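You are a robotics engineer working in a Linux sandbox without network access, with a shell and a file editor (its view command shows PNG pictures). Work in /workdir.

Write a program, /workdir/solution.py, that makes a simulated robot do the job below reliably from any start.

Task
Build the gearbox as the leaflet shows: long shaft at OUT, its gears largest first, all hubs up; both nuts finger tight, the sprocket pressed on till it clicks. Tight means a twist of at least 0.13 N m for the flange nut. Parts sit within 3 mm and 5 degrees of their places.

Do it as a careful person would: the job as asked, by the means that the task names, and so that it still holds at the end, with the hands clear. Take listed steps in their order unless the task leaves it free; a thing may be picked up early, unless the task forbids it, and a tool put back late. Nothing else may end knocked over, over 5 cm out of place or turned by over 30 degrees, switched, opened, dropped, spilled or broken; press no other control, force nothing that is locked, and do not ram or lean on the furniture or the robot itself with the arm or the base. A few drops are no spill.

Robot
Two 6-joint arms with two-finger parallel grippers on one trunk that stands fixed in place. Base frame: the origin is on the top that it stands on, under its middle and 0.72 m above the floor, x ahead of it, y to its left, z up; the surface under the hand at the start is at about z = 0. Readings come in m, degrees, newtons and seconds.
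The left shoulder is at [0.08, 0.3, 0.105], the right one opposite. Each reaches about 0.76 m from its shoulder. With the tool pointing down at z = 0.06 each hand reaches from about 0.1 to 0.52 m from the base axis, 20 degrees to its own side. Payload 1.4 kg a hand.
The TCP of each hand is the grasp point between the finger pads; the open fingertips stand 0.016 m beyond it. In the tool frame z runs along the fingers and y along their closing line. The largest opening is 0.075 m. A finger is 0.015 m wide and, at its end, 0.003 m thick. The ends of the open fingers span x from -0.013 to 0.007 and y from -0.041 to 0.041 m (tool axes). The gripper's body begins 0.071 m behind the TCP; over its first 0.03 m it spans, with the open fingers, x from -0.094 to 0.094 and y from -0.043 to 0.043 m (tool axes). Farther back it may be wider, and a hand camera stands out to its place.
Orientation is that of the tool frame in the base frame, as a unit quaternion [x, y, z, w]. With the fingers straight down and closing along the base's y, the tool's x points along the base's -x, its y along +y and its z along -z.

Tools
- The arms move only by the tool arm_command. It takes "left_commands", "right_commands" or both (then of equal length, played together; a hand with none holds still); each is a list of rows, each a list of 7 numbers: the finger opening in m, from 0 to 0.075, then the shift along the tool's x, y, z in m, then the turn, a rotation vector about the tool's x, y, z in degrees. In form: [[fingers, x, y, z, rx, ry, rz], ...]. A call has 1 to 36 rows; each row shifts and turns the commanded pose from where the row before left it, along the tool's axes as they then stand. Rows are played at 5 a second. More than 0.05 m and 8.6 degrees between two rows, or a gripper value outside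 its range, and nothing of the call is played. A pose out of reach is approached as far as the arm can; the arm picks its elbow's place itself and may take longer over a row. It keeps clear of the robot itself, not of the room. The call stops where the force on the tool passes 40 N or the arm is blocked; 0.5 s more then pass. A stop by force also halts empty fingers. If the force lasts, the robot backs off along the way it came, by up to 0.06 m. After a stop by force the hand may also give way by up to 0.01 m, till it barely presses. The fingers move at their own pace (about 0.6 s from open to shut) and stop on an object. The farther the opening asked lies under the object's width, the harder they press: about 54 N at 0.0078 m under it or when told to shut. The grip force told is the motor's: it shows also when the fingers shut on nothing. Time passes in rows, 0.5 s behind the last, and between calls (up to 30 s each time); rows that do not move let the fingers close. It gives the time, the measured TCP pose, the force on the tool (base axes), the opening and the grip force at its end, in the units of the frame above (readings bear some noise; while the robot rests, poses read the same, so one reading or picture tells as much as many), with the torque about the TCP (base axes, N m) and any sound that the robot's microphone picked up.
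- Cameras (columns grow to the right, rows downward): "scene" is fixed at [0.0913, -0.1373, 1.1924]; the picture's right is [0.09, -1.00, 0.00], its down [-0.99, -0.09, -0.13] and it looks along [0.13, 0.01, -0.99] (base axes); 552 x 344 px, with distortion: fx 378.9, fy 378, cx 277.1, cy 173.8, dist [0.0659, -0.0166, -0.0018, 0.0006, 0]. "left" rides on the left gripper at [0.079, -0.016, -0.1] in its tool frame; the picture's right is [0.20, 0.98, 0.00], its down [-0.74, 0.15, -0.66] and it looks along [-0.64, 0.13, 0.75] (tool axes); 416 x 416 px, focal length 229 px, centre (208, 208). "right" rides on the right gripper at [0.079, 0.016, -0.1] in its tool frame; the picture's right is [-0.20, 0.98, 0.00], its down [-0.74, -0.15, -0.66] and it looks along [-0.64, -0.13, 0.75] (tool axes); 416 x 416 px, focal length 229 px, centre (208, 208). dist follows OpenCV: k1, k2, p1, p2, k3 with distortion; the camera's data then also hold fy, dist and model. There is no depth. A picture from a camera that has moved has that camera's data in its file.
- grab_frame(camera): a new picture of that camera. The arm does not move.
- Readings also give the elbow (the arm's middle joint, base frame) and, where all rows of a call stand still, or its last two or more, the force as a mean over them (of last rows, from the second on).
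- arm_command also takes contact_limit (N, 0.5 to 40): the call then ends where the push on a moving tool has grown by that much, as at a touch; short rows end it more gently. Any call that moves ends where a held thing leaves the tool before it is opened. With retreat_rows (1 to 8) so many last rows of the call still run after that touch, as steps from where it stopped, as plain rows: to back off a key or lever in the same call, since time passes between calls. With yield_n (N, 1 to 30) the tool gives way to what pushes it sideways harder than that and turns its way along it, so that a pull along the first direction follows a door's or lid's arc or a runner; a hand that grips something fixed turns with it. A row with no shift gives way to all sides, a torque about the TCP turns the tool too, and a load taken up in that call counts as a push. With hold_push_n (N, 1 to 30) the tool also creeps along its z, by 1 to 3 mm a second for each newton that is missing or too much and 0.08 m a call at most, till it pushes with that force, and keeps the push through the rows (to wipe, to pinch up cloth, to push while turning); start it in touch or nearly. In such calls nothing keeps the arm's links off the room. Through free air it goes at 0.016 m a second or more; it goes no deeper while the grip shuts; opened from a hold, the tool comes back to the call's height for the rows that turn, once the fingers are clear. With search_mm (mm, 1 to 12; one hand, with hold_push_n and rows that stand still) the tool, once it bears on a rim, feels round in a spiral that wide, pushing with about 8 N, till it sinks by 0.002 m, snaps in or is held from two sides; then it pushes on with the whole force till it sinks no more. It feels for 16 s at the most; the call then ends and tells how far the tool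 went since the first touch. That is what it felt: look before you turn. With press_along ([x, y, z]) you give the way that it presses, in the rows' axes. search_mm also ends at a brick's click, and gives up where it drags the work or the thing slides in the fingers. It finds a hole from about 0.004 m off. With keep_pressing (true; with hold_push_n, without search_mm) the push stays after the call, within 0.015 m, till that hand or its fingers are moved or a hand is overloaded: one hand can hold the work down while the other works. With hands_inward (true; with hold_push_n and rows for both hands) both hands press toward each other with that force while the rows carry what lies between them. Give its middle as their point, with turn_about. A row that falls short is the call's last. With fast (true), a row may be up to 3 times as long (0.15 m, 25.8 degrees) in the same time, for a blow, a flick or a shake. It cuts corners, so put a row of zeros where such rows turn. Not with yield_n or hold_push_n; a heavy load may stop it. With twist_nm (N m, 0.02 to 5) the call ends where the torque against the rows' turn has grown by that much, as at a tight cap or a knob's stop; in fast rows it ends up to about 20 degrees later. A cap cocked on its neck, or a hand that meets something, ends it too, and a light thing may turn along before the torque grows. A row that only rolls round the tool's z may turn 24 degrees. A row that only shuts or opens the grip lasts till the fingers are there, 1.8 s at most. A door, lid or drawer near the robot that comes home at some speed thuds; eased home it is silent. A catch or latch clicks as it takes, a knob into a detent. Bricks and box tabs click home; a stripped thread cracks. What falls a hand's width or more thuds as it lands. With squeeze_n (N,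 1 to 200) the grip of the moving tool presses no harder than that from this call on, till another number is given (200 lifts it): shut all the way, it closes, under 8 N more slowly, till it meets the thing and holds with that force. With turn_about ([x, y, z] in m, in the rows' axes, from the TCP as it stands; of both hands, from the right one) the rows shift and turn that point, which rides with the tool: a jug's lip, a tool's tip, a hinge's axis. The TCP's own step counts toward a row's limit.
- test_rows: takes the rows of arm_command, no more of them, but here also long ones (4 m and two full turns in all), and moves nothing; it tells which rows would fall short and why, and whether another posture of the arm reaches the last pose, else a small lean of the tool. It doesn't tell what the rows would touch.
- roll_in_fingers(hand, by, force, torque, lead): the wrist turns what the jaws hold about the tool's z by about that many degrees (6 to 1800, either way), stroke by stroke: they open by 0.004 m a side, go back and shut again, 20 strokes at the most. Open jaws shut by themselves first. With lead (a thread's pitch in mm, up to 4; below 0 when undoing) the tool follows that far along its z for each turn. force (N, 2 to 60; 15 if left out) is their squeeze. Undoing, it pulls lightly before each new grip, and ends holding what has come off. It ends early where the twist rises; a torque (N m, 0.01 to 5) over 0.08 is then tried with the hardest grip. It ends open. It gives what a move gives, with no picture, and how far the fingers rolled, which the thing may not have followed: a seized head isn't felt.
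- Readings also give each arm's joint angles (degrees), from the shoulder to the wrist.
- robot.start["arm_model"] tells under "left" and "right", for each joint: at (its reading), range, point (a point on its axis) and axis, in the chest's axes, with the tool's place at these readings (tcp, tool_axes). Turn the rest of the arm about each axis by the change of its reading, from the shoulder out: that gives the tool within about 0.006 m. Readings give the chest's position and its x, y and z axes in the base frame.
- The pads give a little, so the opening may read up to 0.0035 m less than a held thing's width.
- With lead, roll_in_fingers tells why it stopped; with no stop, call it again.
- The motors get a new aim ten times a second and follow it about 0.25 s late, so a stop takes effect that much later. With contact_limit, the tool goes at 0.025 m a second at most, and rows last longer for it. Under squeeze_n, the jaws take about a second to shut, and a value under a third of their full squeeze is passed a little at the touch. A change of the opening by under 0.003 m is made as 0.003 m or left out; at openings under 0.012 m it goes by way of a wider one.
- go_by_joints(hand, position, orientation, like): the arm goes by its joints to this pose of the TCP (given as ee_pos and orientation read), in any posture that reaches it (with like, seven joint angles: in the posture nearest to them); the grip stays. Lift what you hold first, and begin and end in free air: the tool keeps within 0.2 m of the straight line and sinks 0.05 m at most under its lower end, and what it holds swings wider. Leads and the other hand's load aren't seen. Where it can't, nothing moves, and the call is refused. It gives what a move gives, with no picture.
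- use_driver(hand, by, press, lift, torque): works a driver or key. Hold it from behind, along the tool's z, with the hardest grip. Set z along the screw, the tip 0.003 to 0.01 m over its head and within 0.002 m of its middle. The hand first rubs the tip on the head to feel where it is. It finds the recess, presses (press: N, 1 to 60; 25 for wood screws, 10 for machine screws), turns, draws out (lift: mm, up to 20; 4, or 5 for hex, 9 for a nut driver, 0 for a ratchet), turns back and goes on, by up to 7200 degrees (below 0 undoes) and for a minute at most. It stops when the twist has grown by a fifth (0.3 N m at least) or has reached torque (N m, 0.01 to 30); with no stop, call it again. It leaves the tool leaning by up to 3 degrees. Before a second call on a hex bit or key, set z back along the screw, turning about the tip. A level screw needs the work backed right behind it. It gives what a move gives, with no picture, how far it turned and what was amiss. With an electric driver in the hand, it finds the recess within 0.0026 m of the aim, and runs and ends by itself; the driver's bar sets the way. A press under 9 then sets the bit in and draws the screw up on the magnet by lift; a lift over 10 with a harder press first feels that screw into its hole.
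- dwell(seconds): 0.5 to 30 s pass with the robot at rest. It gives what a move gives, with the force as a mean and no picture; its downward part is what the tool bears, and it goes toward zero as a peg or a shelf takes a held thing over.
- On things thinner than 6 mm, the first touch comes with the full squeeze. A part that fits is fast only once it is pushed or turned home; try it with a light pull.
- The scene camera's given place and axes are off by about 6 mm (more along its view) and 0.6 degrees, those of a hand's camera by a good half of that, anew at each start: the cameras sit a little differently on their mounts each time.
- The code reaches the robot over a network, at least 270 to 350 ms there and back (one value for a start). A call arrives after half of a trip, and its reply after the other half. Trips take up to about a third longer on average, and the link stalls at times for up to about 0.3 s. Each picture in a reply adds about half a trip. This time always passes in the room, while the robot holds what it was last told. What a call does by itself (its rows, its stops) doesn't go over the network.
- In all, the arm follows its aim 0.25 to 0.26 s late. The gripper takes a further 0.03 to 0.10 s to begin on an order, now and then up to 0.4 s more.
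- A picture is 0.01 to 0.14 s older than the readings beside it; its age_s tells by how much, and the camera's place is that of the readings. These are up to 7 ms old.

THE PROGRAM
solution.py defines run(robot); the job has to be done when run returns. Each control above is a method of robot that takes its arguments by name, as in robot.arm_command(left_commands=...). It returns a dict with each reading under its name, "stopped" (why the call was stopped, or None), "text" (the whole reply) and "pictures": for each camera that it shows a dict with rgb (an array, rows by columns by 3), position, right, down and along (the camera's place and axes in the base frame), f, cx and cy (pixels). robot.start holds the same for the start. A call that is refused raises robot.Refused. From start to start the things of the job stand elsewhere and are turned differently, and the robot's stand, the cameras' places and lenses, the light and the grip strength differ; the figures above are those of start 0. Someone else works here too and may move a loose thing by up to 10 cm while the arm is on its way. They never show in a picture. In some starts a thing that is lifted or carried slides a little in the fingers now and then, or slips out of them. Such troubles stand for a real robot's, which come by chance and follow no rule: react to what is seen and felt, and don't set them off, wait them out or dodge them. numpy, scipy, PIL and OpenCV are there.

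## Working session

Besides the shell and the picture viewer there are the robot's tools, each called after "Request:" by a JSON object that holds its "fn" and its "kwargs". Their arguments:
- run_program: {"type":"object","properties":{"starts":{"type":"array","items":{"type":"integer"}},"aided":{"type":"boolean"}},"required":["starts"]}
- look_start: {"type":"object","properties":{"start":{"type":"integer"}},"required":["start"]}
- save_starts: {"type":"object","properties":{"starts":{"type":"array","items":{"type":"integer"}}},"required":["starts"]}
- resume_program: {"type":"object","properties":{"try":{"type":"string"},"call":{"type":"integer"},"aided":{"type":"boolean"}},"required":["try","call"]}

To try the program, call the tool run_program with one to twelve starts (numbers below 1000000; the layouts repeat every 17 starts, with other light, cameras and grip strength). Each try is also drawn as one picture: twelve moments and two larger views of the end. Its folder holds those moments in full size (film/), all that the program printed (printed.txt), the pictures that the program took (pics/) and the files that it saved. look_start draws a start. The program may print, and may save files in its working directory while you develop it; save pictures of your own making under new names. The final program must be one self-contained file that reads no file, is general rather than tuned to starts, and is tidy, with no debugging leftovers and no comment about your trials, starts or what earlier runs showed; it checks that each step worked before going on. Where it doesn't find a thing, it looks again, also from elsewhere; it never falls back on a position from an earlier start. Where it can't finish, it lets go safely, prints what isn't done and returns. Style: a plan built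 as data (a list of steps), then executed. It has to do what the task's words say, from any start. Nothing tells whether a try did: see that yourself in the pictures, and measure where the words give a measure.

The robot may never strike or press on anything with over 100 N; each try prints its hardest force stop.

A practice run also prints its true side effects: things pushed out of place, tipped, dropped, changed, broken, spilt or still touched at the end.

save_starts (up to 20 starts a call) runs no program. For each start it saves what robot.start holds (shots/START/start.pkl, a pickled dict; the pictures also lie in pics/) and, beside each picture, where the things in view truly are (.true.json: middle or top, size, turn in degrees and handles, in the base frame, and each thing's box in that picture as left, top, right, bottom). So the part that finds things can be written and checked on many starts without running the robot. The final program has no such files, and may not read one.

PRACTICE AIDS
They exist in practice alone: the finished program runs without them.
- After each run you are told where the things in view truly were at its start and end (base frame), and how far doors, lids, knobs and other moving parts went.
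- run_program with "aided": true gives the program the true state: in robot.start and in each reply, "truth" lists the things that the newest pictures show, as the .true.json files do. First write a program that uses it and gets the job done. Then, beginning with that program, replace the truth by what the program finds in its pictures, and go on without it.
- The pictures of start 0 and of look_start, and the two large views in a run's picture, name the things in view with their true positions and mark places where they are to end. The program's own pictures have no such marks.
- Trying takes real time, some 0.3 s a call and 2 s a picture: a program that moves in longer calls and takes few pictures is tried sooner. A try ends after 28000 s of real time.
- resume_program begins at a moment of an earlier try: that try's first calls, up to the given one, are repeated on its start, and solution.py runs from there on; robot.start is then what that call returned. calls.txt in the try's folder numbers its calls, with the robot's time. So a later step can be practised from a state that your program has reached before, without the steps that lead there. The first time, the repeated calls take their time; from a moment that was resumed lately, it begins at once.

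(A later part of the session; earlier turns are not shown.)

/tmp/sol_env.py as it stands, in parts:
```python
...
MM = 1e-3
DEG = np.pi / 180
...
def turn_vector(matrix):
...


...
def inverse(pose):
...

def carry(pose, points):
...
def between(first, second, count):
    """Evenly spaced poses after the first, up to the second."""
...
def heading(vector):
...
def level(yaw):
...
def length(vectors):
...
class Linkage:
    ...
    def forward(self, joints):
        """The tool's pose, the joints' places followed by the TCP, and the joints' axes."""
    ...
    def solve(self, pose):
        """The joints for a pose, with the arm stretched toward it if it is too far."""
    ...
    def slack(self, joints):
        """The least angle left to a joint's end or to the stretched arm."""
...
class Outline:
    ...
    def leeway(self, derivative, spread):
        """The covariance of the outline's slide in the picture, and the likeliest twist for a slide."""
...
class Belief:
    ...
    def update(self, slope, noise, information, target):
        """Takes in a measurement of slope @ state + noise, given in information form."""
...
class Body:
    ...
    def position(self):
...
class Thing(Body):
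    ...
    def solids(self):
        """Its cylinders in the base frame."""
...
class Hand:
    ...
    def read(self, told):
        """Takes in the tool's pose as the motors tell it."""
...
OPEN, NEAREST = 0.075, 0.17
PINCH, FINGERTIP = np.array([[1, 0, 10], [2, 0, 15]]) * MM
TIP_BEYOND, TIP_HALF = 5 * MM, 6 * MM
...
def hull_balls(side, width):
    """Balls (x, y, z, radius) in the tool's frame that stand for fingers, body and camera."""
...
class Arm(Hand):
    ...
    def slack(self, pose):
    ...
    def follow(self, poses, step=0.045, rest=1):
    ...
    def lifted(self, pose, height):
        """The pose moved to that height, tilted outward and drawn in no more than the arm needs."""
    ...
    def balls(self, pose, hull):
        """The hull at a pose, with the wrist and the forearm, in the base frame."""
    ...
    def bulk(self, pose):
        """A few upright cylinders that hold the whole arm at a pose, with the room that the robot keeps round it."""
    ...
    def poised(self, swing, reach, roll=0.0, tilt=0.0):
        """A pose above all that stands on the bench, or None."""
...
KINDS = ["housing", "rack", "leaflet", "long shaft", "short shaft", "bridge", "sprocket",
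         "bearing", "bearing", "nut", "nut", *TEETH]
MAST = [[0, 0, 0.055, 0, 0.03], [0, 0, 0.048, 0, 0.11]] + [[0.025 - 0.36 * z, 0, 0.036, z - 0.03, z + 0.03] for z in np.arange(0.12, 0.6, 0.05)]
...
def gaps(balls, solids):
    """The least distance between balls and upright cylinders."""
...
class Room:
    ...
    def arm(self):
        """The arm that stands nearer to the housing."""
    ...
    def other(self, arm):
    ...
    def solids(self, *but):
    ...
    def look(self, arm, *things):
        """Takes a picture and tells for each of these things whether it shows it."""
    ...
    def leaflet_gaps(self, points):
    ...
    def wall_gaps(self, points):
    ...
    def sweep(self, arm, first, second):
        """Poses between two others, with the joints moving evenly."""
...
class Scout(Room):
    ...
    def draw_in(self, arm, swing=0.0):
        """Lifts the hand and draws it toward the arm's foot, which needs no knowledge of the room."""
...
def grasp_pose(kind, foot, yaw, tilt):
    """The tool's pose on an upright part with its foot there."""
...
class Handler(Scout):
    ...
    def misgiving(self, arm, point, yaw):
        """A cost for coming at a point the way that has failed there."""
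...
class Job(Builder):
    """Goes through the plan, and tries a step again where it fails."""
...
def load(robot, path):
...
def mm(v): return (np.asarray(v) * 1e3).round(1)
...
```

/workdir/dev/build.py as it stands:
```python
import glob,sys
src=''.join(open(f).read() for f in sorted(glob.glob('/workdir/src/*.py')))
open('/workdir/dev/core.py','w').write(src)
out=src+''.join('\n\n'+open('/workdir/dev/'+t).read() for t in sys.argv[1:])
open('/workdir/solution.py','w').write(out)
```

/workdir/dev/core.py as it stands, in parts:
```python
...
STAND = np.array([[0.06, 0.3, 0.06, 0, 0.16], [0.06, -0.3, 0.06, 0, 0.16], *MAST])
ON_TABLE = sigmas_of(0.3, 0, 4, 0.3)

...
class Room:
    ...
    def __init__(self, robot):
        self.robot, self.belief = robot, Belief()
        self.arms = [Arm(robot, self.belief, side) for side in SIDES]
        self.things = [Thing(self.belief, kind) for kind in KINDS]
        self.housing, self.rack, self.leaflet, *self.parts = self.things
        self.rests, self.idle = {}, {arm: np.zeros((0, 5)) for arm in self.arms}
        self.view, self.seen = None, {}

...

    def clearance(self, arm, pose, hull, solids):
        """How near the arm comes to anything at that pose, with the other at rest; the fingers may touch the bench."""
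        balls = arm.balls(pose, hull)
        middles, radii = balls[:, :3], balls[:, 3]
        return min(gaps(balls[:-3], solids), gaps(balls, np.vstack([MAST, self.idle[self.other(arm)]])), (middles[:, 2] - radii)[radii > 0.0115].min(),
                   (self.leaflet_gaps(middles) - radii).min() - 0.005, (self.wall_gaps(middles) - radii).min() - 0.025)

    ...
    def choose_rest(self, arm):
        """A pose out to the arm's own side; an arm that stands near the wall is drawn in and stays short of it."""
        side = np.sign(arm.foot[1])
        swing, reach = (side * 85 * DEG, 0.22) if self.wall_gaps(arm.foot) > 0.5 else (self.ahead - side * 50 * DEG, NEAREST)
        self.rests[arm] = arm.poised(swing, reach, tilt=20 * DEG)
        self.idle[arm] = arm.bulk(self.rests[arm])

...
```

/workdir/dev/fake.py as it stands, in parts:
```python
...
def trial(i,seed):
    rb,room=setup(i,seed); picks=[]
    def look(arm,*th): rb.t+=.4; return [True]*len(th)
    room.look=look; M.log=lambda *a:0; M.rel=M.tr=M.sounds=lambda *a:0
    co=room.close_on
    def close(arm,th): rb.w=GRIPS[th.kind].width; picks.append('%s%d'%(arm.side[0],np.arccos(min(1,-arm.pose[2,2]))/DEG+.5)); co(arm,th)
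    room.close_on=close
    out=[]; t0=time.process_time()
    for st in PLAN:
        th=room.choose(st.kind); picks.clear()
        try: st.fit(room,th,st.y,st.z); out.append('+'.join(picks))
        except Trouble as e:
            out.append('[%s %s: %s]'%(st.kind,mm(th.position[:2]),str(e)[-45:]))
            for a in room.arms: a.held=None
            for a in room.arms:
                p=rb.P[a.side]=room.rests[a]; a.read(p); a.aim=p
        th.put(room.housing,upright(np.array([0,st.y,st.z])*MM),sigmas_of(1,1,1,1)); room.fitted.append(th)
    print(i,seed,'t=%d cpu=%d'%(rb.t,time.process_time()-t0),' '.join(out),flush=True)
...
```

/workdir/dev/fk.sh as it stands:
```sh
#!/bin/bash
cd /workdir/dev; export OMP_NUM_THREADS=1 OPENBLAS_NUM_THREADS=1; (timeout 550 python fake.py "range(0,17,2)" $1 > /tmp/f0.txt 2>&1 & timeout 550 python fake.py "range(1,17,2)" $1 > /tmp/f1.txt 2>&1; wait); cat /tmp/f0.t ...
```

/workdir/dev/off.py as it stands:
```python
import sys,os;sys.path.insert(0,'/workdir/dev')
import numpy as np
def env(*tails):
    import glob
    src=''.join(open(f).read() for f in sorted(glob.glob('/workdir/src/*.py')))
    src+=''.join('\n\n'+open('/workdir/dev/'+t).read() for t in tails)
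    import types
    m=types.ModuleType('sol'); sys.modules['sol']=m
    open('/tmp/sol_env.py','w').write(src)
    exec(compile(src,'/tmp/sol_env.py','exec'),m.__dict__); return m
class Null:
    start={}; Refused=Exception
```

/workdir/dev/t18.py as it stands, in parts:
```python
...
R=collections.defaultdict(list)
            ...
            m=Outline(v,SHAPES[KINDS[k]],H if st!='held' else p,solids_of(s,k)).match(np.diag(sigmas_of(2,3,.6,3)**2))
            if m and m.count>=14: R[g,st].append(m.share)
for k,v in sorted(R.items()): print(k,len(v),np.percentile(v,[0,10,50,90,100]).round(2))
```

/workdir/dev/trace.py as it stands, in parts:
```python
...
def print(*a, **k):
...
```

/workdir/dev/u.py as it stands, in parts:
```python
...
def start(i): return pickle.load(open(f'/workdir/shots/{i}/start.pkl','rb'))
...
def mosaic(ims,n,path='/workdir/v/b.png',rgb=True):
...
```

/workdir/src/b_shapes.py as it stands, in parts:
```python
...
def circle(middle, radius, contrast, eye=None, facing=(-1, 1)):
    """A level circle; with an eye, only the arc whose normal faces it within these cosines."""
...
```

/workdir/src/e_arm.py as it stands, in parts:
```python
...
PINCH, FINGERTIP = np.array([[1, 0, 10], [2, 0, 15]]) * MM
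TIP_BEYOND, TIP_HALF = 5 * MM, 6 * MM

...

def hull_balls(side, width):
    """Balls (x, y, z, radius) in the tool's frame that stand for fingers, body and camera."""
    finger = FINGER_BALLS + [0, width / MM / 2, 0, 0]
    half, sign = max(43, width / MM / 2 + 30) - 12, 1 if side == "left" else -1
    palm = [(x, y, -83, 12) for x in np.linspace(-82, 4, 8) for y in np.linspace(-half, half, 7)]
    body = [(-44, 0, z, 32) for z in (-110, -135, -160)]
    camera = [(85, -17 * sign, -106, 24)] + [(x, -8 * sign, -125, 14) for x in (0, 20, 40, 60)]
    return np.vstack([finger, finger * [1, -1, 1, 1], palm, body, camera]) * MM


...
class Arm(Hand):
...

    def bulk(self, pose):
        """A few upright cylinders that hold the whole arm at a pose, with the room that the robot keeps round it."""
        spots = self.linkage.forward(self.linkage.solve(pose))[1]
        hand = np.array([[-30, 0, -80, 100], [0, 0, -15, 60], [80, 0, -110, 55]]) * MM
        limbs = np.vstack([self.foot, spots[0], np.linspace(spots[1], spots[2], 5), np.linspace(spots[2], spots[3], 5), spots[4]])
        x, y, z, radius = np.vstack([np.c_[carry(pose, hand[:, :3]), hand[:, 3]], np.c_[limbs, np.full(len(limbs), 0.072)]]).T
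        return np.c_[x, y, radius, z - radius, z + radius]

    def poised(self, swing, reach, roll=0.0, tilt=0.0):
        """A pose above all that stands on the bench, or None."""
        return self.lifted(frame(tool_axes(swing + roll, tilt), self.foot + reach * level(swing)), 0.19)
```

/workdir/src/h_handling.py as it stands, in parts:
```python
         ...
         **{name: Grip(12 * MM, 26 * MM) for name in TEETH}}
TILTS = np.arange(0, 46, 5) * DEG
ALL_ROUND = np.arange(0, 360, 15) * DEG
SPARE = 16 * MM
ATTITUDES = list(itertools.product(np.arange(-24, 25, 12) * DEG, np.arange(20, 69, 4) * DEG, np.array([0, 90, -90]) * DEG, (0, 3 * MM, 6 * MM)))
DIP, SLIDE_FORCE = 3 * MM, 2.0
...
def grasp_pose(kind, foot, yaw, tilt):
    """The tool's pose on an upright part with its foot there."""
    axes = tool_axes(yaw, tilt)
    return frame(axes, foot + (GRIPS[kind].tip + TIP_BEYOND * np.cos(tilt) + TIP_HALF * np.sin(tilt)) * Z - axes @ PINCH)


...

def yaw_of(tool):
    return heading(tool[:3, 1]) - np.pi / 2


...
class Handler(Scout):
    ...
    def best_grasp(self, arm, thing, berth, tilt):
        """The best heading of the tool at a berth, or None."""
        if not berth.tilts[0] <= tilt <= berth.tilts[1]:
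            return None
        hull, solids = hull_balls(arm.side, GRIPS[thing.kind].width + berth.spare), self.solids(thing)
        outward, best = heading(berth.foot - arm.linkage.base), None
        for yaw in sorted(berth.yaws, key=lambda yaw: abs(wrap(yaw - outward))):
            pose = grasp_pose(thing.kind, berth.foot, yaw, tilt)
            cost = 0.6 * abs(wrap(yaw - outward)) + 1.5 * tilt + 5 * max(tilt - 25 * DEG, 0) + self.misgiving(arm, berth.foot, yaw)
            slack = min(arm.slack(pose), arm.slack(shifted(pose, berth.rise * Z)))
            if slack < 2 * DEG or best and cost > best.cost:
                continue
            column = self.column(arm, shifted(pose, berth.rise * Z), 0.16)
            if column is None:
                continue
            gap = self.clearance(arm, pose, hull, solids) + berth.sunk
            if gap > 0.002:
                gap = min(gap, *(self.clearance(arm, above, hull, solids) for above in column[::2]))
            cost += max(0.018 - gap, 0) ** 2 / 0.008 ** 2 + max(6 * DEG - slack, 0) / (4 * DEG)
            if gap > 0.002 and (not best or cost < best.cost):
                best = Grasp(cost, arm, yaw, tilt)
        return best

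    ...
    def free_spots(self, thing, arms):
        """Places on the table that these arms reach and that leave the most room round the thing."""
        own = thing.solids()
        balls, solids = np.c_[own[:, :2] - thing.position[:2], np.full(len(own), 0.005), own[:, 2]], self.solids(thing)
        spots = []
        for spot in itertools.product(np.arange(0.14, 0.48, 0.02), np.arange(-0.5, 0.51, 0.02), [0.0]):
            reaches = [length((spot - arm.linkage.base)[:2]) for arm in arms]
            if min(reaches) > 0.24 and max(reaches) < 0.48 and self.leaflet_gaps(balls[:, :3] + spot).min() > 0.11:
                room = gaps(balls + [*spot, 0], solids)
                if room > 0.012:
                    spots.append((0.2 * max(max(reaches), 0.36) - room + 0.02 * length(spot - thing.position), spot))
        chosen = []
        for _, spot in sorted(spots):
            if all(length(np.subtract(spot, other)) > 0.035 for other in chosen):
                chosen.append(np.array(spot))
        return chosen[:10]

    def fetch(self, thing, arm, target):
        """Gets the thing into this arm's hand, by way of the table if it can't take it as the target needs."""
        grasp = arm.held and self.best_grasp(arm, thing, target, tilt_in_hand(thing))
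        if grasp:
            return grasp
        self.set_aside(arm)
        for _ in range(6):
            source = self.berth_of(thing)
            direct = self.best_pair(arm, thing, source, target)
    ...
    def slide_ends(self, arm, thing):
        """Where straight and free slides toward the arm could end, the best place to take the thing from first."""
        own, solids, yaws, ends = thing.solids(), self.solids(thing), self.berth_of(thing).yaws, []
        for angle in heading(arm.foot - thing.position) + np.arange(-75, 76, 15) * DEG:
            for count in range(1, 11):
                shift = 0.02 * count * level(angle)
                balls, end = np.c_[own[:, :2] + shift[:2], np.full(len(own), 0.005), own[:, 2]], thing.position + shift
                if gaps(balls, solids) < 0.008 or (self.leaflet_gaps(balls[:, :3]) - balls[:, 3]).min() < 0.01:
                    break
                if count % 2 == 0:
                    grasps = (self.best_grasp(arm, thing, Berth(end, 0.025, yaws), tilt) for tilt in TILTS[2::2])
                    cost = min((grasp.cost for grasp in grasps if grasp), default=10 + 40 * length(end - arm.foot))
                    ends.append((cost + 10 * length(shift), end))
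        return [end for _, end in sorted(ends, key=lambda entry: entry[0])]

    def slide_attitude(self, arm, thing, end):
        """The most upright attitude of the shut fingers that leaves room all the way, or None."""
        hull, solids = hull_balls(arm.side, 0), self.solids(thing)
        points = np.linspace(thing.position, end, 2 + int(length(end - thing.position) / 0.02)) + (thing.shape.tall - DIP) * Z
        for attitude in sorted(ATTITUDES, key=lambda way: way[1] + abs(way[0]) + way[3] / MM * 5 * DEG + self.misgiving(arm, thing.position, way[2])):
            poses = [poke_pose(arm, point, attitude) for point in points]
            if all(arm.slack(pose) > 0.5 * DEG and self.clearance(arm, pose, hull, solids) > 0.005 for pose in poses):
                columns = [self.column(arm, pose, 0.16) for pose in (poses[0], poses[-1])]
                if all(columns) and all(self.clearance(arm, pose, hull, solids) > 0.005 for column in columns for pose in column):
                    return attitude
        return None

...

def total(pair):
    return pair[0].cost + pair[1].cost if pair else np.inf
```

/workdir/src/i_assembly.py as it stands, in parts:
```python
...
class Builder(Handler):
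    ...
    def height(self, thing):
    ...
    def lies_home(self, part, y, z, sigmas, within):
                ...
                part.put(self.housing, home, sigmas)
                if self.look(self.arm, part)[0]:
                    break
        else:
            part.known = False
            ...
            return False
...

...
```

```bash
cd /workdir && grep -l test_rows dev/*.py runs/*/calls.txt | head; grep -h -A3 -i "would fall short\|falls short\|fall short" -r runs/00*/printed.txt | cut -c1-700 | head -12; cat > dev/t19.py <<'E'
exec(open('/workdir/dev/t18.py').read().replace("R[g,st].append(m.share)","(R[g,st].append(m.share),print(run,i+1,k,KINDS[k],round(m.share,2),m.count,(m.twist[3:]*1e3).round(0),s['held']) if st=='absent' and m.share>.45 else 0)").replace("for k,v in sorted(R.items()): print","for k,v in []: print"))
E
cd dev; python t19.py 019_start8 019_start1 016_start1 015_start4 015_start15
```

```text
dev/x10.py
runs/003_start3/calls.txt
runs/018_start11/calls.txt
{'stopped': None, 'text': 'left hand would fall short: row 1 (row 1: the arm is stretched; short by 0.264 m and 0.0 degrees; no clear posture reaches the last pose from here)', 'left hand would fall short': 'row 1 (row 1: the arm is stretched; short by 0.264 m and 0.0 degrees; no clear posture reaches the last pose from here)', 'truth': [{'name': 'ball bearing', 'centre': [0.193, 0.467, 0.006], 'size': [0.035, 0.035, 0.011], 'yaw': -170.0, 'tilt': 0, 'foot_top_z': [0.0, 0.011]}, {'name': 'short input shaft', 'centre': [0.46, 0.338, 0.059], 'size': [0.024, 0.024, 0.106], 'yaw': -90.0, 'tilt': 0, 'foot_top_z': [0.006, 0.112]}, {'name': 'ball bearing', 'centre': [0.466, 0.414, 0.006], 'size': [
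019_start8 54 13 small yellow gear 0.77 39 [ -0.  -1. -16.] None
019_start8 68 14 large yellow gear 0.57 44 [-1. -0. -8.] 13
019_start8 69 14 large yellow gear 0.62 45 [-1. -0. -9.] 13
019_start8 85 18 large green gear 0.74 41 [ -1.   0. -14.] 15
019_start8 90 17 small green gear 0.68 43 [ -0.   0. -14.] 18
019_start8 91 17 small green gear 0.72 28 [ -1.   1. -14.] 18
019_start1 47 13 small yellow gear 0.68 41 [ -1.  -1. -15.] None
019_start1 56 14 large yellow gear 0.65 40 [ -1.   1. -15.] 13
019_start1 57 14 large yellow gear 0.65 40 [ -1.   1. -16.] 13
019_start1 77 18 large green gear 0.56 38 [ -0.  -0. -15.] 15
019_start1 78 18 large green gear 0.53 38 [ -0.  -1. -16.] 15
019_start1 82 17 small green gear 0.64 40 [ -1.   0. -14.] 18
016_start1 39 13 small yellow gear 0.69 41 [ -1.  -1. -16.] None
016_start1 49 14 large yellow gear 0.71 40 [ -1.   0. -16.] 13
016_start1 50 14 large yellow gear 0.64 39 [ -1.   1. -15.] 13
016_start1 71 18 large green gear 0.63 36 [ -0.  -1. -16.] 15
```

```bash
cd /workdir && python - <<'E'
s=open('src/i_assembly.py').read()
s=s.replace("""                if self.look(self.arm, part)[0]:
                    break
        else:""","""                if self.look(self.arm, part)[0] and self.height(part) > z - 6:
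                    break
        else:""")
open('src/i_assembly.py','w').write(s)
E
cat > dev/x11.py <<'E'
import pickle
def run(robot):
    job = Job(robot); L, R = job.arms; rng = np.random.default_rng(0); out = []
    for a in job.arms: job.draw_in(a)
    def go(a, p): a.follow(job.sweep(a, a.pose, p) + [p])
    def probe(tag, a, centre, radii, count):
        n = 0
        for _ in range(count * 30):
            r, ang = rng.uniform(*radii), rng.uniform(-np.pi, np.pi)
            p = centre + r * level(ang)
            if p[0] < 0.03: continue
            yaw, tilt = heading(p - a.foot) + rng.uniform(-115, 115) * DEG, rng.uniform(0, 45) * DEG
            pose = grasp_pose('bearing', p, yaw, tilt)
            if a.slack(pose) < 2 * DEG: continue
            up = a.lifted(pose, 0.19)
            if up is None: continue
            cur, rows = a.aim, []
            mid = a.poised(heading(p - a.foot), 0.2, tilt=20 * DEG)
            for q in (mid, up, pose):
                ch = inverse(cur) @ q; cur = q
                rows.append([0.045, *ch[:3, 3].tolist(), *(turn_vector(ch[:3, :3]) / DEG).tolist()])
            try: t = robot.test_rows(**{a.side + '_commands': rows})['text']
            except robot.Refused as e: t = 'refused ' + str(e)
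            out.append(dict(tag=tag, side=a.side, pose=pose, up=up, other=job.other(a).told, text=t[:300])); n += 1
            if n == count: break
        pickle.dump(out, open('probe.pkl', 'wb'))
    go(L, L.poised(85 * DEG, 0.22, tilt=20 * DEG))
    probe('other85', R, L.foot, (0.07, 0.26), 350)
    probe('own', R, R.foot, (0.06, 0.2), 300)
    probe('mast', R, np.zeros(3), (0.07, 0.2), 200)
    go(L, L.poised(45 * DEG, 0.25, tilt=20 * DEG))
    probe('other45', R, L.foot, (0.07, 0.26), 250)
E
python dev/build.py x11.py
```

```text
(no output)
```

Request:
{"fn": "run_program", "kwargs": {"starts": [8], "aided": true}}

```text
start 8: the program ran to its end; ended at 449 s after 1104 calls; force stops 0; side effects: none; picture: runs/020_start8/film.png
truly, at the start (base frame, m): ball bearing middle [0.516, 0.235, 0.006], turned -165.0 degrees; short input shaft middle [0.51, 0.388, 0.059], turned -90.0 degrees; ball bearing middle [0.404, 0.345, 0.006], turned -112.0 degrees; long output shaft middle [0.51, 0.332, 0.07], turned -90.0 degrees; small red-hubbed gear middle [0.225, 0.36, 0.01], turned -116.0 degrees; large red-hubbed gear middle [0.284, -0.083, 0.01], turned -109.0 degrees; small yellow-hubbed gear middle [0.351, 0.458, 0.01], turned -151.0 degrees; large yellow-hubbed gear middle [0.118, 0.013, 0.01], turned 79.0 degrees; large blue-hubbed gear middle [0.232, 0.447, 0.01], turned 46.0 degrees; small blue-hubbed gear middle [0.39, -0.068, 0.01], turned -39.0 degrees; large green-hubbed gear middle [0.306, 0.308, 0.01], turned -87.0 degrees; small green-hubbed gear middle [0.379, 0.014, 0.01], turned 134.0 degrees; bearing bridge middle [0.25, 0.132, 0.006], turned 82.0 degrees; flange nut middle [0.512, 0.111, 0.006], turned -123.0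 degrees; flange nut middle [0.559, 0.127, 0.006], turned 4.0 degrees; drive sprocket middle [0.555, -0.238, 0.008], turned 158.0 degrees
truly, at the end (base frame, m): ball bearing middle [0.516, 0.235, 0.006], turned -165.0 degrees; short input shaft middle [0.51, 0.388, 0.059], turned -90.0 degrees; ball bearing middle [0.404, 0.345, 0.006], turned -112.0 degrees; long output shaft middle [0.51, 0.332, 0.07], turned -90.0 degrees; small red-hubbed gear middle [0.225, 0.36, 0.01], turned -116.0 degrees; large red-hubbed gear middle [0.284, -0.083, 0.01], turned -109.0 degrees; small yellow-hubbed gear middle [0.351, 0.458, 0.01], turned -151.0 degrees; large yellow-hubbed gear middle [0.118, 0.013, 0.01], turned 79.0 degrees; large blue-hubbed gear middle [0.232, 0.447, 0.01], turned 46.0 degrees; small blue-hubbed gear middle [0.39, -0.068, 0.01], turned -39.0 degrees; large green-hubbed gear middle [0.306, 0.308, 0.01], turned -87.0 degrees; bearing bridge middle [0.25, 0.132, 0.006], turned 82.0 degrees; flange nut middle [0.512, 0.111, 0.006], turned -123.0 degrees; flange nut middle [0.559, 0.127, 0.006], turned 4.0 degrees; drive sprocket middle [0.555, -0.238, 0.008], turned 158.0 degrees
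```

```bash
cd /workdir/dev && cat > t20.py <<'E'
from off import *
import u,pickle,re,collections
os.chdir('/tmp'); globals().update({k:v for k,v in vars(env()).items() if not k.startswith('__')})
D=pickle.load(open('/workdir/runs/020_start8/probe.pkl','rb'))
for d in D:
    m=re.findall(r'row (\d): ([a-z \']+)',d['text']); d['why']=tuple(m)
if __name__=='__main__':
    for k,v in sorted(collections.Counter((d['tag'],d['why']) for d in D).items()): print(v,k)
    print({d['text'] for d in D if not d['why']}.pop())
    print([d['text'] for d in D if d['why']][:2])
E
python t20.py
```

```text
110 ('mast', ())
13 ('mast', (('2', 'the arm would meet the other arm'),))
21 ('mast', (('2', "the arm would meet the robot's body"),))
56 ('mast', (('3', "the arm would meet the robot's body"),))
132 ('other45', ())
49 ('other45', (('2', 'the arm would meet the other arm'),))
29 ('other45', (('2', "the arm would meet the robot's body"),))
4 ('other45', (('3', 'the arm would meet the other arm'),))
36 ('other45', (('3', "the arm would meet the robot's body"),))
162 ('other85', ())
123 ('other85', (('2', 'the arm would meet the other arm'),))
37 ('other85', (('2', "the arm would meet the robot's body"),))
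2 ('other85', (('3', 'the arm would meet the other arm'),))
26 ('other85', (('3', "the arm would meet the robot's body"),))
131 ('own', ())
169 ('own', (('3', "the arm would meet the robot's body"),))
every row is in reach
["right hand would fall short: row 2, 3 (row 2: the arm would meet the robot's body; short by 0.13 m and 62.0 degrees; no clear posture reaches the last pose from here)", "right hand would fall short: row 3 (row 3: the arm would meet the robot's body; short by 0.004 m and 0.0 degrees; no clear posture reaches the last pose from here; it does with the tool turned by [11.0, -4.0, -10.0] degrees about the base axes)"]
```

```bash
cd /workdir/dev && cat > t21.py <<'E'
from t20 import *
class Rb: start=u.start(8); Refused=Exception
job=Job(Rb); L,R=job.arms; hull=hull_balls('right',.045)
def show(name,g,y):
    g,y=np.array(g),np.array(y); ts=np.arange(-.04,.1,.002); err=[((g<t)!=y).sum() for t in ts]
    print(name,len(g),'fails',y.sum(),'best thr %.3f err %d'%(ts[np.argmin(err)],min(err)),'fail pct',np.percentile(g[y],[50,90,97,100]).round(3),'ok pct',np.percentile(g[~y],[0,3,10,50]).round(3))
def dist(balls,solids):
    x,y,z,r=balls.T[...,None]; solids=np.array(solids)
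    a=np.hypot(x-solids[:,0],y-solids[:,1])-solids[:,2]; up=np.maximum(solids[:,3]-z,z-solids[:,4])
    return (np.hypot(np.maximum(a,0),np.maximum(up,0))+np.minimum(np.maximum(a,up),0)-r).min(1)
def seg(balls,a,b):
    t=np.clip((balls[:,:3]-a)@(b-a)/((b-a)@(b-a)+1e-12),0,1); return length(balls[:,:3]-a-t[:,None]*(b-a))-balls[:,3]
if __name__=='__main__':
  for tag,foot in (('own',R.foot),('other45',L.foot),('other85',L.foot)):
    Q=[d for d in D if d['tag']==tag and (not d['why'] or d['why'][0][0]=='3' and 'body' in d['why'][0][1])]
    for top in (0.03,0.06,0.1,0.16):
        show(tag+str(top),[dist(R.balls(d['pose'],hull)[:-3],[[*foot[:2],0,0,top]]).min() for d in Q],[bool(d['why']) for d in Q])
  Q=[d for d in D if d['tag']=='mast' and (not d['why'] or d['why'][0][0]=='3')]
  show('mast',[dist(R.balls(d['pose'],hull),MAST).min() for d in Q],[bool(d['why']) for d in Q])
  for tag in ('other85','other45'):
    Q=[d for d in D if d['tag']==tag and not (d['why'] and 'body' in d['why'][0][1])]; sp=L.linkage.forward(L.linkage.solve(Q[0]['other']))[1]
    f=lambda p: min(seg(R.balls(p,hull),sp[k],sp[k+1]).min() for k in (0,1,2))
    show(tag,[min(f(d['up']),f(d['pose'])) for d in Q],[bool(d['why']) for d in Q])
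E
python t21.py
```

```text
own0.03 300 fails 169 best thr 0.092 err 44 fail pct [0.071 0.102 0.117 0.129] ok pct [0.062 0.08  0.091 0.117]
own0.06 300 fails 169 best thr 0.086 err 49 fail pct [0.055 0.092 0.107 0.115] ok pct [0.058 0.067 0.075 0.108]
own0.1 300 fails 169 best thr 0.088 err 52 fail pct [0.042 0.086 0.1   0.105] ok pct [0.047 0.055 0.061 0.102]
own0.16 300 fails 169 best thr 0.070 err 54 fail pct [0.04  0.086 0.099 0.105] ok pct [0.043 0.049 0.061 0.095]
other450.03 168 fails 36 best thr 0.098 err 29 fail pct [0.118 0.203 0.213 0.226] ok pct [0.072 0.102 0.115 0.151]
other450.06 168 fails 36 best thr 0.094 err 30 fail pct [0.106 0.196 0.204 0.218] ok pct [0.064 0.089 0.101 0.142]
other450.1 168 fails 36 best thr 0.090 err 31 fail pct [0.097 0.186 0.199 0.209] ok pct [0.062 0.078 0.092 0.134]
other450.16 168 fails 36 best thr 0.088 err 31 fail pct [0.096 0.184 0.199 0.206] ok pct [0.059 0.078 0.091 0.132]
other850.03 188 fails 26 best thr 0.078 err 25 fail pct [0.183 0.207 0.229 0.23 ] ok pct [0.084 0.108 0.12  0.158]
other850.06 188 fails 26 best thr -0.040 err 26 fail pct [0.174 0.196 0.219 0.219] ok pct [0.072 0.096 0.108 0.149]
other850.1 188 fails 26 best thr -0.040 err 26 fail pct [0.166 0.19  0.209 0.21 ] ok pct [0.069 0.09  0.102 0.142]
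other850.16 188 fails 26 best thr 0.066 err 25 fail pct [0.164 0.189 0.207 0.209] ok pct [0.069 0.087 0.102 0.141]
mast 166 fails 56 best thr -0.008 err 32 fail pct [-0.015  0.052  0.08   0.104] ok pct [-0.022 -0.018 -0.01   0.026]
other85 287 fails 125 best thr 0.074 err 15 fail pct [0.035 0.068 0.078 0.088] ok pct [0.056 0.069 0.081 0.116]
other45 185 fails 53 best thr 0.068 err 3 fail pct [0.037 0.061 0.068 0.079] ok pct [0.061 0.076 0.091 0.13 ]
```

```bash
cd /workdir/dev && cat > t22.py <<'E'
from t21 import *
from scipy.optimize import minimize
Q=[d for d in D if not d['why'] or d['why'][0][0]=='3' and 'body' in d['why'][0][1]]
y=np.array([bool(d['why']) for d in Q])
ims=[]
for pt in ([0,0,0],[.08,0,-.1],[-.044,0,-.166]):
    im=np.full((700,380,3),255,np.uint8); f=lambda p:(int(p[0]*900+60),int(350-p[1]*680*1))
    f=lambda p:(int(p[0]*680+80),int(350-p[1]*680))
    for c in (L.foot,R.foot,np.zeros(3)): cv2.circle(im,f(c),34,(0,0,0),1)
    for d,b in zip(Q,y): cv2.circle(im,f(carry(d['pose'],pt)),2,(255,0,0) if b else (0,160,0),-1)
    ims.append(im)
u.mosaic(ims,3)
J=np.array([R.linkage.solve(d['pose']) for d in Q])/DEG; own=np.array([d['tag']=='own' for d in Q])
for k in range(6): print(k,np.percentile(J[own&y,k],[5,25,50,75,95]).round(),np.percentile(J[own&~y,k],[5,25,50,75,95]).round())
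E
python t22.py
```

```text
0 [-97. -58. -10.  59.  96.] [-89. -38.  -6.  40.  82.]
1 [-72. -48. -38. -29. -20.] [-34. -26. -21. -14.  -8.]
2 [54. 59. 63. 68. 74.] [46. 51. 55. 58. 64.]
3 [-52. -42. -36. -31. -28.] [-52. -45. -40. -36. -31.]
4 [-23.  -5.   1.   9.  19.] [-34. -13.  -2.   6.  28.]
5 [-83. -33.   6.  32.  80.] [-100.  -64.  -32.   45.   89.]
```

View /workdir/v/b.png

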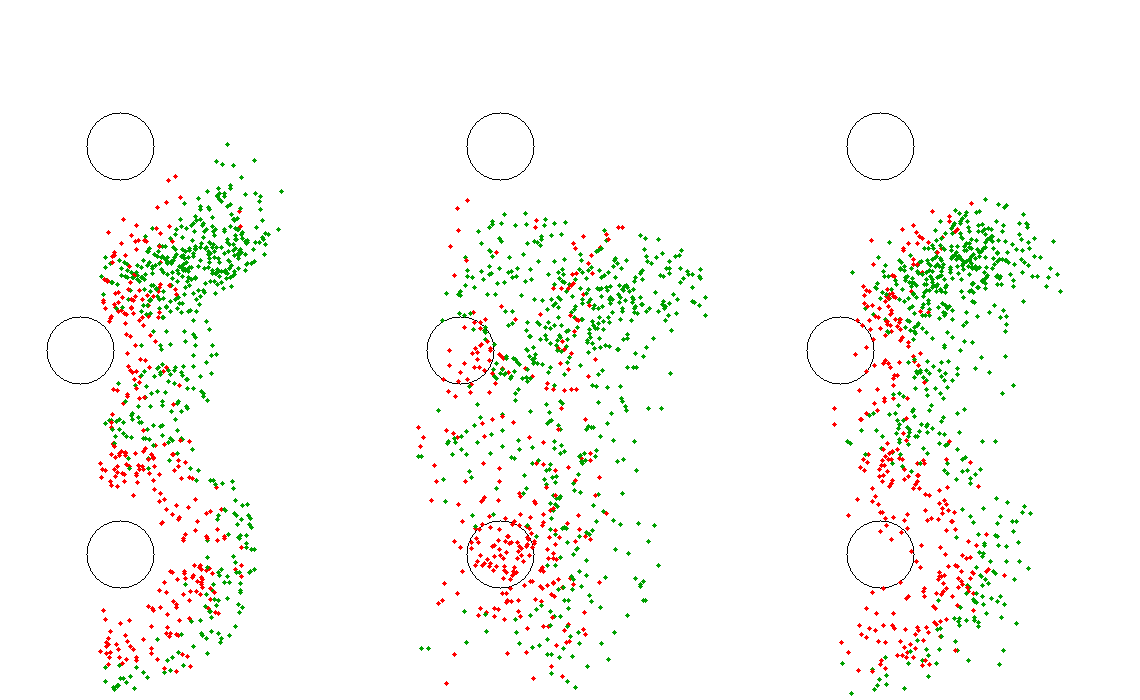

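```bash
cd /workdir/dev && cat > t23.py <<'E'
from t21 import *
def pts(p):
    sp=R.linkage.forward(R.linkage.solve(p))[1]
    loc={f'{x},{z}':[x,0,z] for x in (40,0,-22,-44,-70) for z in (0,-40,-80,-120,-166)}
    P={k:carry(p,np.array(v)*MM) for k,v in loc.items()}
    P.update(pitch=sp[3],elbow=sp[2]); P.update({f'fore{k}':sp[3]+(sp[2]-sp[3])*k/4 for k in (1,2,3)}); P.update({f'up{k}':sp[1]+(sp[2]-sp[1])*k/4 for k in (2,3)})
    return list(P),np.c_[np.array(list(P.values())),np.zeros(len(P))],sp
def greedy(F,names,y,n=7):
    got=np.zeros(len(y),bool)
    for _ in range(n):
        best=(0,)
        for j in range(F.shape[1]):
            o=np.argsort(F[:,j]); gain=np.cumsum(np.where(got[o],0,np.where(y[o],1,-3))); k=gain.argmax()
            if gain[k]>best[0]: best=(gain[k],j,F[o[k],j])
        if not best[0]: break
        got|=F[:,best[1]]<=best[2]; print('  ',names[best[1]],round(best[2],3),'missed',(y&~got).sum(),'false',(got&~y).sum())
Q=[d for d in D if not d['why'] or d['why'][0][0]=='3' and 'body' in d['why'][0][1]]; y=np.array([bool(d['why']) for d in Q]); F=[]
for d in Q:
    nm,B,sp=pts(d['pose']); S={}
    for t,f in (('own',R.foot),('oth',L.foot)):
        for top in (.03,.07,.105): S[t+str(top)]=(f,f+top*Z)
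    S['upper']=(sp[1],sp[2]); S['sh']=(sp[1],sp[1])
    for top in (.05,.105,.3): S['trunk'+str(top)]=(np.zeros(3),top*Z)
    S['mast']=(np.array([-.011,0,.1]),np.array([-.19,0,.6]))
    for h in (0,.03): S['bar%s'%h]=(R.foot+h*Z,L.foot+h*Z)
    F.append([9 if k[:3] in('own','upp','sh') and n[:2] in('up','el') or k=='upper' and n[:4]=='fore' else g for k,s in S.items() for n,g in zip(nm,seg(B,*s))]); names=[(k,n) for k in S for n in nm]
print(y.sum(),len(y)); greedy(np.array(F),names,y,9)
Q=[d for d in D if not (d['why'] and 'body' in d['why'][0][1])]; y=np.array([bool(d['why']) for d in Q]); F=[]
for d in Q:
    so=L.linkage.forward(L.linkage.solve(d['other']))[1]; S={'base':(L.foot,so[0]),'upper':(so[1],so[2]),'fore':(so[2],so[3])}; r=[]
    for p in (d['up'],d['pose']):
        nm,B,sp=pts(p); r.append([g for k,s in S.items() for g in seg(B,*s)])
    F.append(np.min(r,0)); names=[(k,n) for k in S for n in nm]
print(y.sum(),len(y)); greedy(np.array(F),names,y)
E
python t23.py
```

```text
287 822
   ('own0.03', '-22,-80') 0.163 missed 146 false 9
   ('trunk0.3', '-44,-166') 0.101 missed 89 false 16
   ('oth0.105', '-22,-80') 0.147 missed 75 false 16
   ('upper', '40,-166') 0.088 missed 64 false 16
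   ('trunk0.3', '40,-166') 0.039 missed 61 false 16
   ('mast', '-44,-120') 0.119 missed 52 false 18
   ('bar0', '0,-40') 0.052 missed 50 false 18
   ('own0.03', '-22,0') 0.144 missed 49 false 18
   ('oth0.03', '40,-166') 0.157 missed 48 false 18
191 726
   ('upper', '-44,-166') 0.138 missed 12 false 1
   ('base', '-22,-80') 0.146 missed 4 false 1
   ('base', '40,-80') 0.113 missed 3 false 1
   ('fore', 'pitch') 0.138 missed 2 false 1
```

```bash
cd /workdir/dev && cat > t24.py <<'E'
from t21 import *
from scipy.optimize import minimize
Q=[d for d in D if not d['why'] or d['why'][0][0]=='3' and 'body' in d['why'][0][1]]; y=np.array([bool(d['why']) for d in Q])
P=np.array([[d['up']]+between(d['up'],d['pose'],4) for d in Q]); SP=np.array([[R.linkage.forward(R.linkage.solve(p))[1] for p in ps] for ps in P])
def sd(p,a,b):
    t=np.clip(((p-a)*(b-a)).sum(-1)/(((b-a)**2).sum(-1)+1e-12),0,1); return length(p-a-t[...,None]*(b-a))
names='x1 z1 x2 z2 dr rb hb rt ht rm rup ro rf'.split()
def parts(v):
    x1,z1,x2,z2,dr,rb,hb,rt,ht,rm,rup,ro,rf=v
    loc=np.linspace([x1,0,z1],[x2,0,z2],5); pts=np.einsum('abij,kj->abki',P[...,:3,:3],loc)+P[...,None,:3,3]; e=np.linspace(0,dr,5)
    fore=SP[:,:,3,None]+(SP[:,:,2,None]-SP[:,:,3,None])*np.linspace(0,1,5)[:,None]; m=(np.array([-.011,0,.1]),np.array([-.19,0,.6]))
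    return np.stack([g.min((1,2)) for g in (sd(pts,R.foot,R.foot+hb*Z)-rb+e,sd(pts,L.foot,L.foot+hb*Z)-ro+e,sd(pts,np.zeros(3),ht*Z)-rt+e,sd(pts,*m)-rm+e,sd(pts,SP[:,:,1,None],SP[:,:,2,None])-rup+e,sd(fore,*m)-rf)],1)
def loss(v):
    g=parts(v).min(1)/.003; return np.logaddexp(0,np.clip(np.where(y,g,-g),-30,6)).sum()
best=None
for seed in range(4):
    v=np.array([-.02,-.07,-.044,-.166,0.02,.16,.05,.11,.11,.11,.11,.147,.08])+np.random.default_rng(seed).normal(0,.008,13)
    for _ in range(2): r=minimize(loss,v,method='Powell',options=dict(maxfev=900,xtol=1e-3)); v=r.x
    g=parts(v); print(round(r.fun),dict(zip(names,v.round(3).tolist())),'missed',(y&(g.min(1)>0)).sum(),'false',(~y&(g.min(1)<0)).sum(),np.bincount(g.argmin(1)[y],minlength=6))
    if best is None or r.fun<best[0]: best=(r.fun,v)
g=parts(best[1]).min(1); print(np.percentile(g[y],[80,90,95,99]),np.percentile(g[~y],[0,1,3,5]))
for k in np.flatnonzero(y&(g>.012))[:14]: print(Q[k]['tag'],(P[k,-1,:3,3]*1e3).round(),(R.linkage.solve(P[k,-1])/DEG).round(),round(g[k],3),Q[k]['text'][78:112])
E
timeout 550 python t24.py
```

```text
248 {'x1': -0.037, 'z1': -0.095, 'x2': 0.09, 'z2': -0.121, 'dr': 0.069, 'rb': 0.164, 'hb': 0.059, 'rt': 0.111, 'ht': 0.084, 'rm': -5.415, 'rup': -5.41, 'ro': 0.167, 'rf': -5.454} missed 45 false 44 [179  27  81   0   0   0]
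244 {'x1': -0.034, 'z1': -0.083, 'x2': 0.074, 'z2': -0.142, 'dr': 0.059, 'rb': 0.174, 'hb': 0.024, 'rt': 0.104, 'ht': 0.142, 'rm': -4.914, 'rup': 0.13, 'ro': 0.176, 'rf': -4.952} missed 39 false 46 [ 31  27  81   0 148   0]
242 {'x1': -0.035, 'z1': -0.086, 'x2': 0.097, 'z2': -0.109, 'dr': 0.071, 'rb': 0.168, 'hb': 0.038, 'rt': 0.116, 'ht': 0.061, 'rm': -14.469, 'rup': -3.493, 'ro': 0.171, 'rf': -14.497} missed 44 false 47 [179  27  81   0   0   0]
256 {'x1': -0.037, 'z1': -0.094, 'x2': 0.079, 'z2': -0.115, 'dr': 0.062, 'rb': 0.173, 'hb': 0.036, 'rt': -13.177, 'ht': 0.103, 'rm': 0.115, 'rup': -13.173, 'ro': 0.176, 'rf': -13.207} missed 45 false 47 [179  27   0  81   0   0]
[-0.0031  0.003   0.0072  0.014 ] [-0.0348 -0.017  -0.0086 -0.0049]
other85 [ 48. 138.  21.] [ 82.  34.  -2. -40.  41.  77.] 0.015 ; short by 0.004 m and 0.0 degrees
other85 [ 67. 139.  20.] [ 84.  39. -15. -25.  -1. -93.] 0.013 ; short by 0.019 m and 2.0 degrees
other85 [236. 182.  21.] [ 76.  56. -44. -19. -34. -78.] 0.014 ; short by 0.008 m and 1.0 degrees
other85 [235. 204.  21.] [ 78.  51. -32. -38. -37. -61.] 0.013 ; short by 0.021 m and 2.0 degrees
own [  58. -452.   20.] [-101.  -18.   54.  -37.   -2.  -47.] 0.016 ; short by 0.019 m and 2.0 degrees
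own [  82. -457.   21.] [-88. -21.  55. -38.  -7. -57.] 0.016 ; short by 0.017 m and 1.0 degrees
own [  83. -452.   20.] [-94. -18.  54. -36.  -1. -56.] 0.014 ; short by 0.036 m and 3.0 degrees
```

```bash
cd /workdir && cat > dev/ed.py <<'E'
def sub(f,a,b,n=1):
    import glob
    f=glob.glob('/workdir/src/'+f+'*')[0]; s=open(f).read(); assert s.count(a)>=1,(f,a); assert n==0 or s.count(a)==n,(f,a,s.count(a)); open(f,'w').write(s.replace(a,b))
def cut(f,a,b,new):
    """replaces from a up to (not including) b"""
    import glob
    f=glob.glob('/workdir/src/'+f+'*')[0]; s=open(f).read(); assert s.count(a)==1,(f,a,s.count(a)); i=s.index(a); j=s.index(b,i+1) if b else len(s); open(f,'w').write(s[:i]+new+s[j:])
E
cd dev && python - <<'E'
from ed import *
cut('e','    def bulk(','    def poised','''    def guarded(self, pose):
        """Balls round the hand, the forearm and, the last five, the upper arm; the robot keeps them clear of itself."""
        spots = self.linkage.forward(self.linkage.solve(pose))[1]
        limbs = np.vstack([spots[4], np.linspace(spots[3], spots[2], 5), np.linspace(spots[2], spots[1], 6)[1:]])
        return np.vstack([np.c_[carry(pose, GUARDED_HAND[:, :3]), GUARDED_HAND[:, 3]], np.c_[limbs, np.full(len(limbs), 0.069)]])

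''')
sub('e','TIP_BEYOND, TIP_HALF =','GUARDED_HAND = np.array([[-35, 0, -86, 80], [97, 0, -109, 20], [0, 0, -10, 30]]) * MM\nTIP_BEYOND, TIP_HALF =')
sub('f','ON_TABLE =','GUARDED_STAND = np.array([[0.06, 0.3, 0.04, 0.088], [0.06, -0.3, 0.04, 0.088]]\n                         + [[min(0.025 - 0.36 * z, 0), 0, z, 0.036] for z in np.arange(0.03, 0.6, 0.04)])\nON_TABLE =')
sub('f','{arm: np.zeros((0, 5)) for arm in self.arms}','{arm: GUARDED_STAND for arm in self.arms}')
cut('f','    def clearance(','    def hull','''    def leeway(self, arm, pose):
        """About how far the robot is from stopping the arm for meeting the stand or the other arm at rest."""
        own, others = arm.guarded(pose)[:-5, None], self.idle[self.other(arm)]
        return (length(own[..., :3] - others[:, :3]) - own[..., 3] - others[:, 3]).min()

    def clearance(self, arm, pose, hull, solids):
        """How near the arm comes to anything at that pose; the fingers may touch the bench."""
        balls = arm.balls(pose, hull)
        middles, radii = balls[:, :3], balls[:, 3]
        return min(gaps(balls[:-3], solids), (middles[:, 2] - radii)[radii > 0.0115].min(), self.leeway(arm, pose) / 2 + 0.007,
                   (self.leaflet_gaps(middles) - radii).min() - 0.005, (self.wall_gaps(middles) - radii).min() - 0.025)

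''')
sub('f','self.idle[arm] = arm.bulk(self.rests[arm])','self.idle[arm] = np.vstack([GUARDED_STAND, arm.guarded(self.rests[arm])])')
sub('f','(side * 85 * DEG, 0.22)','(side * 85 * DEG, 0.28)')
s=open('fake.py').read()
s=s.replace("picks.append('%s%d'%(arm.side[0],np.arccos(min(1,-arm.pose[2,2]))/DEG+.5))","g=room.leeway(arm,arm.pose); picks.append('%s%d'%(arm.side[0],np.arccos(min(1,-arm.pose[2,2]))/DEG+.5)+('(%d)'%(g*1e3) if g<.02 else ''))")
s=s.replace("    room.close_on=close\n","""    room.close_on=close; sa=room.slide_attitude
    def att(arm,th,end):
        r=sa(arm,th,end)
        if r: picks.append('<%s %s>%s %s>'%(arm.side[0],mm(th.position[:2]).round(),mm(end[:2]).round(),(np.array(r)/[DEG,DEG,DEG,MM]).round()))
        return r
    room.slide_attitude=att
""")
open('fake.py','w').write(s)
E
./fk.sh 0
```

```text
0 0 t=505 cpu=35 r0 l25+r0 r30 r25 r5 r25 r20 r10 r5 r10 r5 r10 r0(11) r15 r15 r20
2 0 t=542 cpu=46 l0 <l [653. 410.]>[587. 455.] [-12.  32. -90.   0.]>+l25+l0 l0 l10 l10 l30 l10 l15 [large blue gear [150. 364.]: found no way to take the large blue gear] r0+l15 l10 l20 l5 l15 r5+l15 l25
4 0 t=516 cpu=30 l0(15) l0 l0 l10 l5 l35 l10 l15(15) l10 l20 l10 l10 l5 l15 l25 r0+l15
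6 0 t=567 cpu=47 l40 <l [676. 404.]>[600. 496.] [-24.  36. -90.   0.]>+l30 l0 l10 r45(-8)+l10 l25 l10 l15 l10 r0+l15 l10 l15 l5 l15 l15 l15
8 0 t=508 cpu=22 l5 l5 l0 l10 l10 l25 l10 l15(14) l10 l15 l10 l10 l5 l15 l25 r15+l15
10 0 t=601 cpu=25 l5 l35+l0 l0 l10 l10 l25 l10 l15 l10 r5+l15 l10 l25 l5 l15 r30+l15 r0+l15
12 0 t=575 cpu=37 l0 l5 l0 l5 l0(9) l35(17) r0+l5 l25(10) l5(15) r0+l10 l5 l20 l0(11) l25 l15 r0+l10
14 0 t=473 cpu=29 l5 l35 l25 l20 l5 l45 l10 l10 l5 l10(14) l5 l10 l0 l20(10) l15(19) l10
16 0 t=535 cpu=19 l35+r0 l0+r0 r30 r25 r15 r25 r10 r10 r5 r20 r5 r10 r0 r15 r15 r10
1 0 t=541 cpu=29 r5 l5+r0 r30 r25 r5 r25 r10 r10 r10 r10 r5 r10 r0 r0+r15 r20+r15 r10
3 0 t=513 cpu=20 l0 l0 l0 l5 l5 l35(10) l5 l15 l5(19) l20 l5 l10 l0 l25 l25(5) r0+l10
5 0 t=551 cpu=36 l35+l5 l30+l0 l0 l10 l10(17) l35(19) l10 l15 l10 l30 l5 l30 l30 l15 l20 r0+l15
7 0 t=507 cpu=62 l20+r0 l0+r0 r30 r25 r5 r25 r10 r10 r5 r10 r5 r25 r0 [nut [ 156. -280.]: found no way to take the nut] r20 r20
9 0 t=570 cpu=28 l40+l0 <l [823. 235.]>[694. 388.] [ 12.  64. -90.   0.]>+l45+l0 l40 l30 l10 l25(10) l10 l15 l10 l15(6) l10 l15 l10 l15 l15 r0+l15
11 0 t=575 cpu=29 l0 l0 l0 l5 l5 l35(14) l5 l15 l0(0) r0+l10 l5 l10 l20 l15 r0+l15 r35+l10
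13 0 t=511 cpu=29 r0 l30+r0 r5 r10 r5 r25 r5 r10 r5(18) r35 r5 r15 r0 r15 r30+r15 r10
15 0 t=547 cpu=25 l0 l0 l0 l5 l5 l40(3) l5 l15 l5 l10 l5 l20 l0 l15 r0+l15 r0+l10
```

```bash
cd /workdir/dev && python - <<'E'
from ed import *
sub('h','TILTS = np.arange(0, 46, 5) * DEG','TILTS = np.r_[0:46:5, -6:-31:-6] * DEG')
sub('h','TIP_HALF * np.sin(tilt)) * Z - axes @ PINCH)','TIP_HALF * abs(np.sin(tilt))) * Z - axes @ PINCH)')
sub('h','1.5 * tilt + 5 * max(tilt - 25 * DEG, 0) + self.misgiving(arm, berth.foot, yaw)','tilt_cost(tilt) + self.misgiving(arm, berth.foot, yaw)')
sub('h','def yaw_of(tool):','''def tilt_cost(tilt):
    return 1.5 * tilt + 5 * max(tilt - 25 * DEG, 0) if tilt >= 0 else 0.5 - 3 * tilt


def yaw_of(tool):''')
sub('h','TILTS[2::2]','TILTS[2:10:2]')
sub('h','np.arange(20, 69, 4) * DEG','np.arange(-28, 69, 4) * DEG')
sub('h','way[1] + abs(way[0])','abs(way[1] - 15 * DEG) + abs(way[0])')
sub('h','np.arange(-75, 76, 15) * DEG:','np.arange(0, 360, 18) * DEG:')
sub('h','slides toward the arm could end','slides could end')
cut('h','            if min(reaches) > 0.24','    def fetch','''            if min(reaches) > NEAREST and max(reaches) < 0.48 and self.leaflet_gaps(balls[:, :3] + spot).min() > 0.11:
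                room = gaps(balls + [*spot, 0], solids)
                if room > 0.012:
                    spots.append((0.2 * max(max(reaches), 0.36) + max(0.24 - min(reaches), 0) - room + 0.02 * length(spot - thing.position), spot))
        roomy = [spot for _, spot in sorted(spots)]
        return spaced(roomy, 10) + spaced(sorted(roomy, key=lambda spot: length(spot - arms[-1].foot)), 6)

''')
sub('h','def total(pair):','''def spaced(spots, count):
    """The first few spots that lie well apart."""
    chosen = []
    for spot in map(np.array, spots):
        if len(chosen) < count and all(length(spot - other) > 0.035 for other in chosen):
            chosen.append(spot)
    return chosen


def total(pair):''')
s=open('fake.py').read()
s=s.replace("np.arccos(min(1,-arm.pose[2,2]))/DEG+.5)","round(np.arctan2(arm.pose[2,0],-arm.pose[2,2])/DEG))")
open('fake.py','w').write(s)
E
export OMP_NUM_THREADS=1; python fake.py "[2,6]" 0 & python fake.py "[7,11]" 0; wait
```

```text
2 0 t=594 cpu=39 l0 <l [653. 410.]>[595. 465.] [-12.  32. -90.   0.]>+l-25+l0 l0 l-10 l-10 l-30 l-10 l-15 l6(-5)+l-10 r0+l-15 l-10 l-20 l-5 l-15 r-5+l-15 l-25
7 0 t=556 cpu=69 l-20+r0 l0+r0 r-30 r-25 r-5 r-25 r-10 r-10 r-5 r-10 r-5 r-25 r0 r30(-8)+r-15 r-20 r-20
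11 0 t=575 cpu=44 l0 l0 l0 l-5 l-5 l-35(14) l-5 l-15 l0(0) r0+l-10 l-5 l-10 l-20 l-15 r0+l-15 r-35+l-10
6 0 t=567 cpu=75 l-40 <l [676. 404.]>[619. 460.] [-24.  36. -90.   0.]>+l-30+l0 l0 l-10 l30(-7)+l-10 l-25 l-10 l-15 l-10 r0+l-15 l-10 l-15 l-5 l-15 l-15 l-15
```

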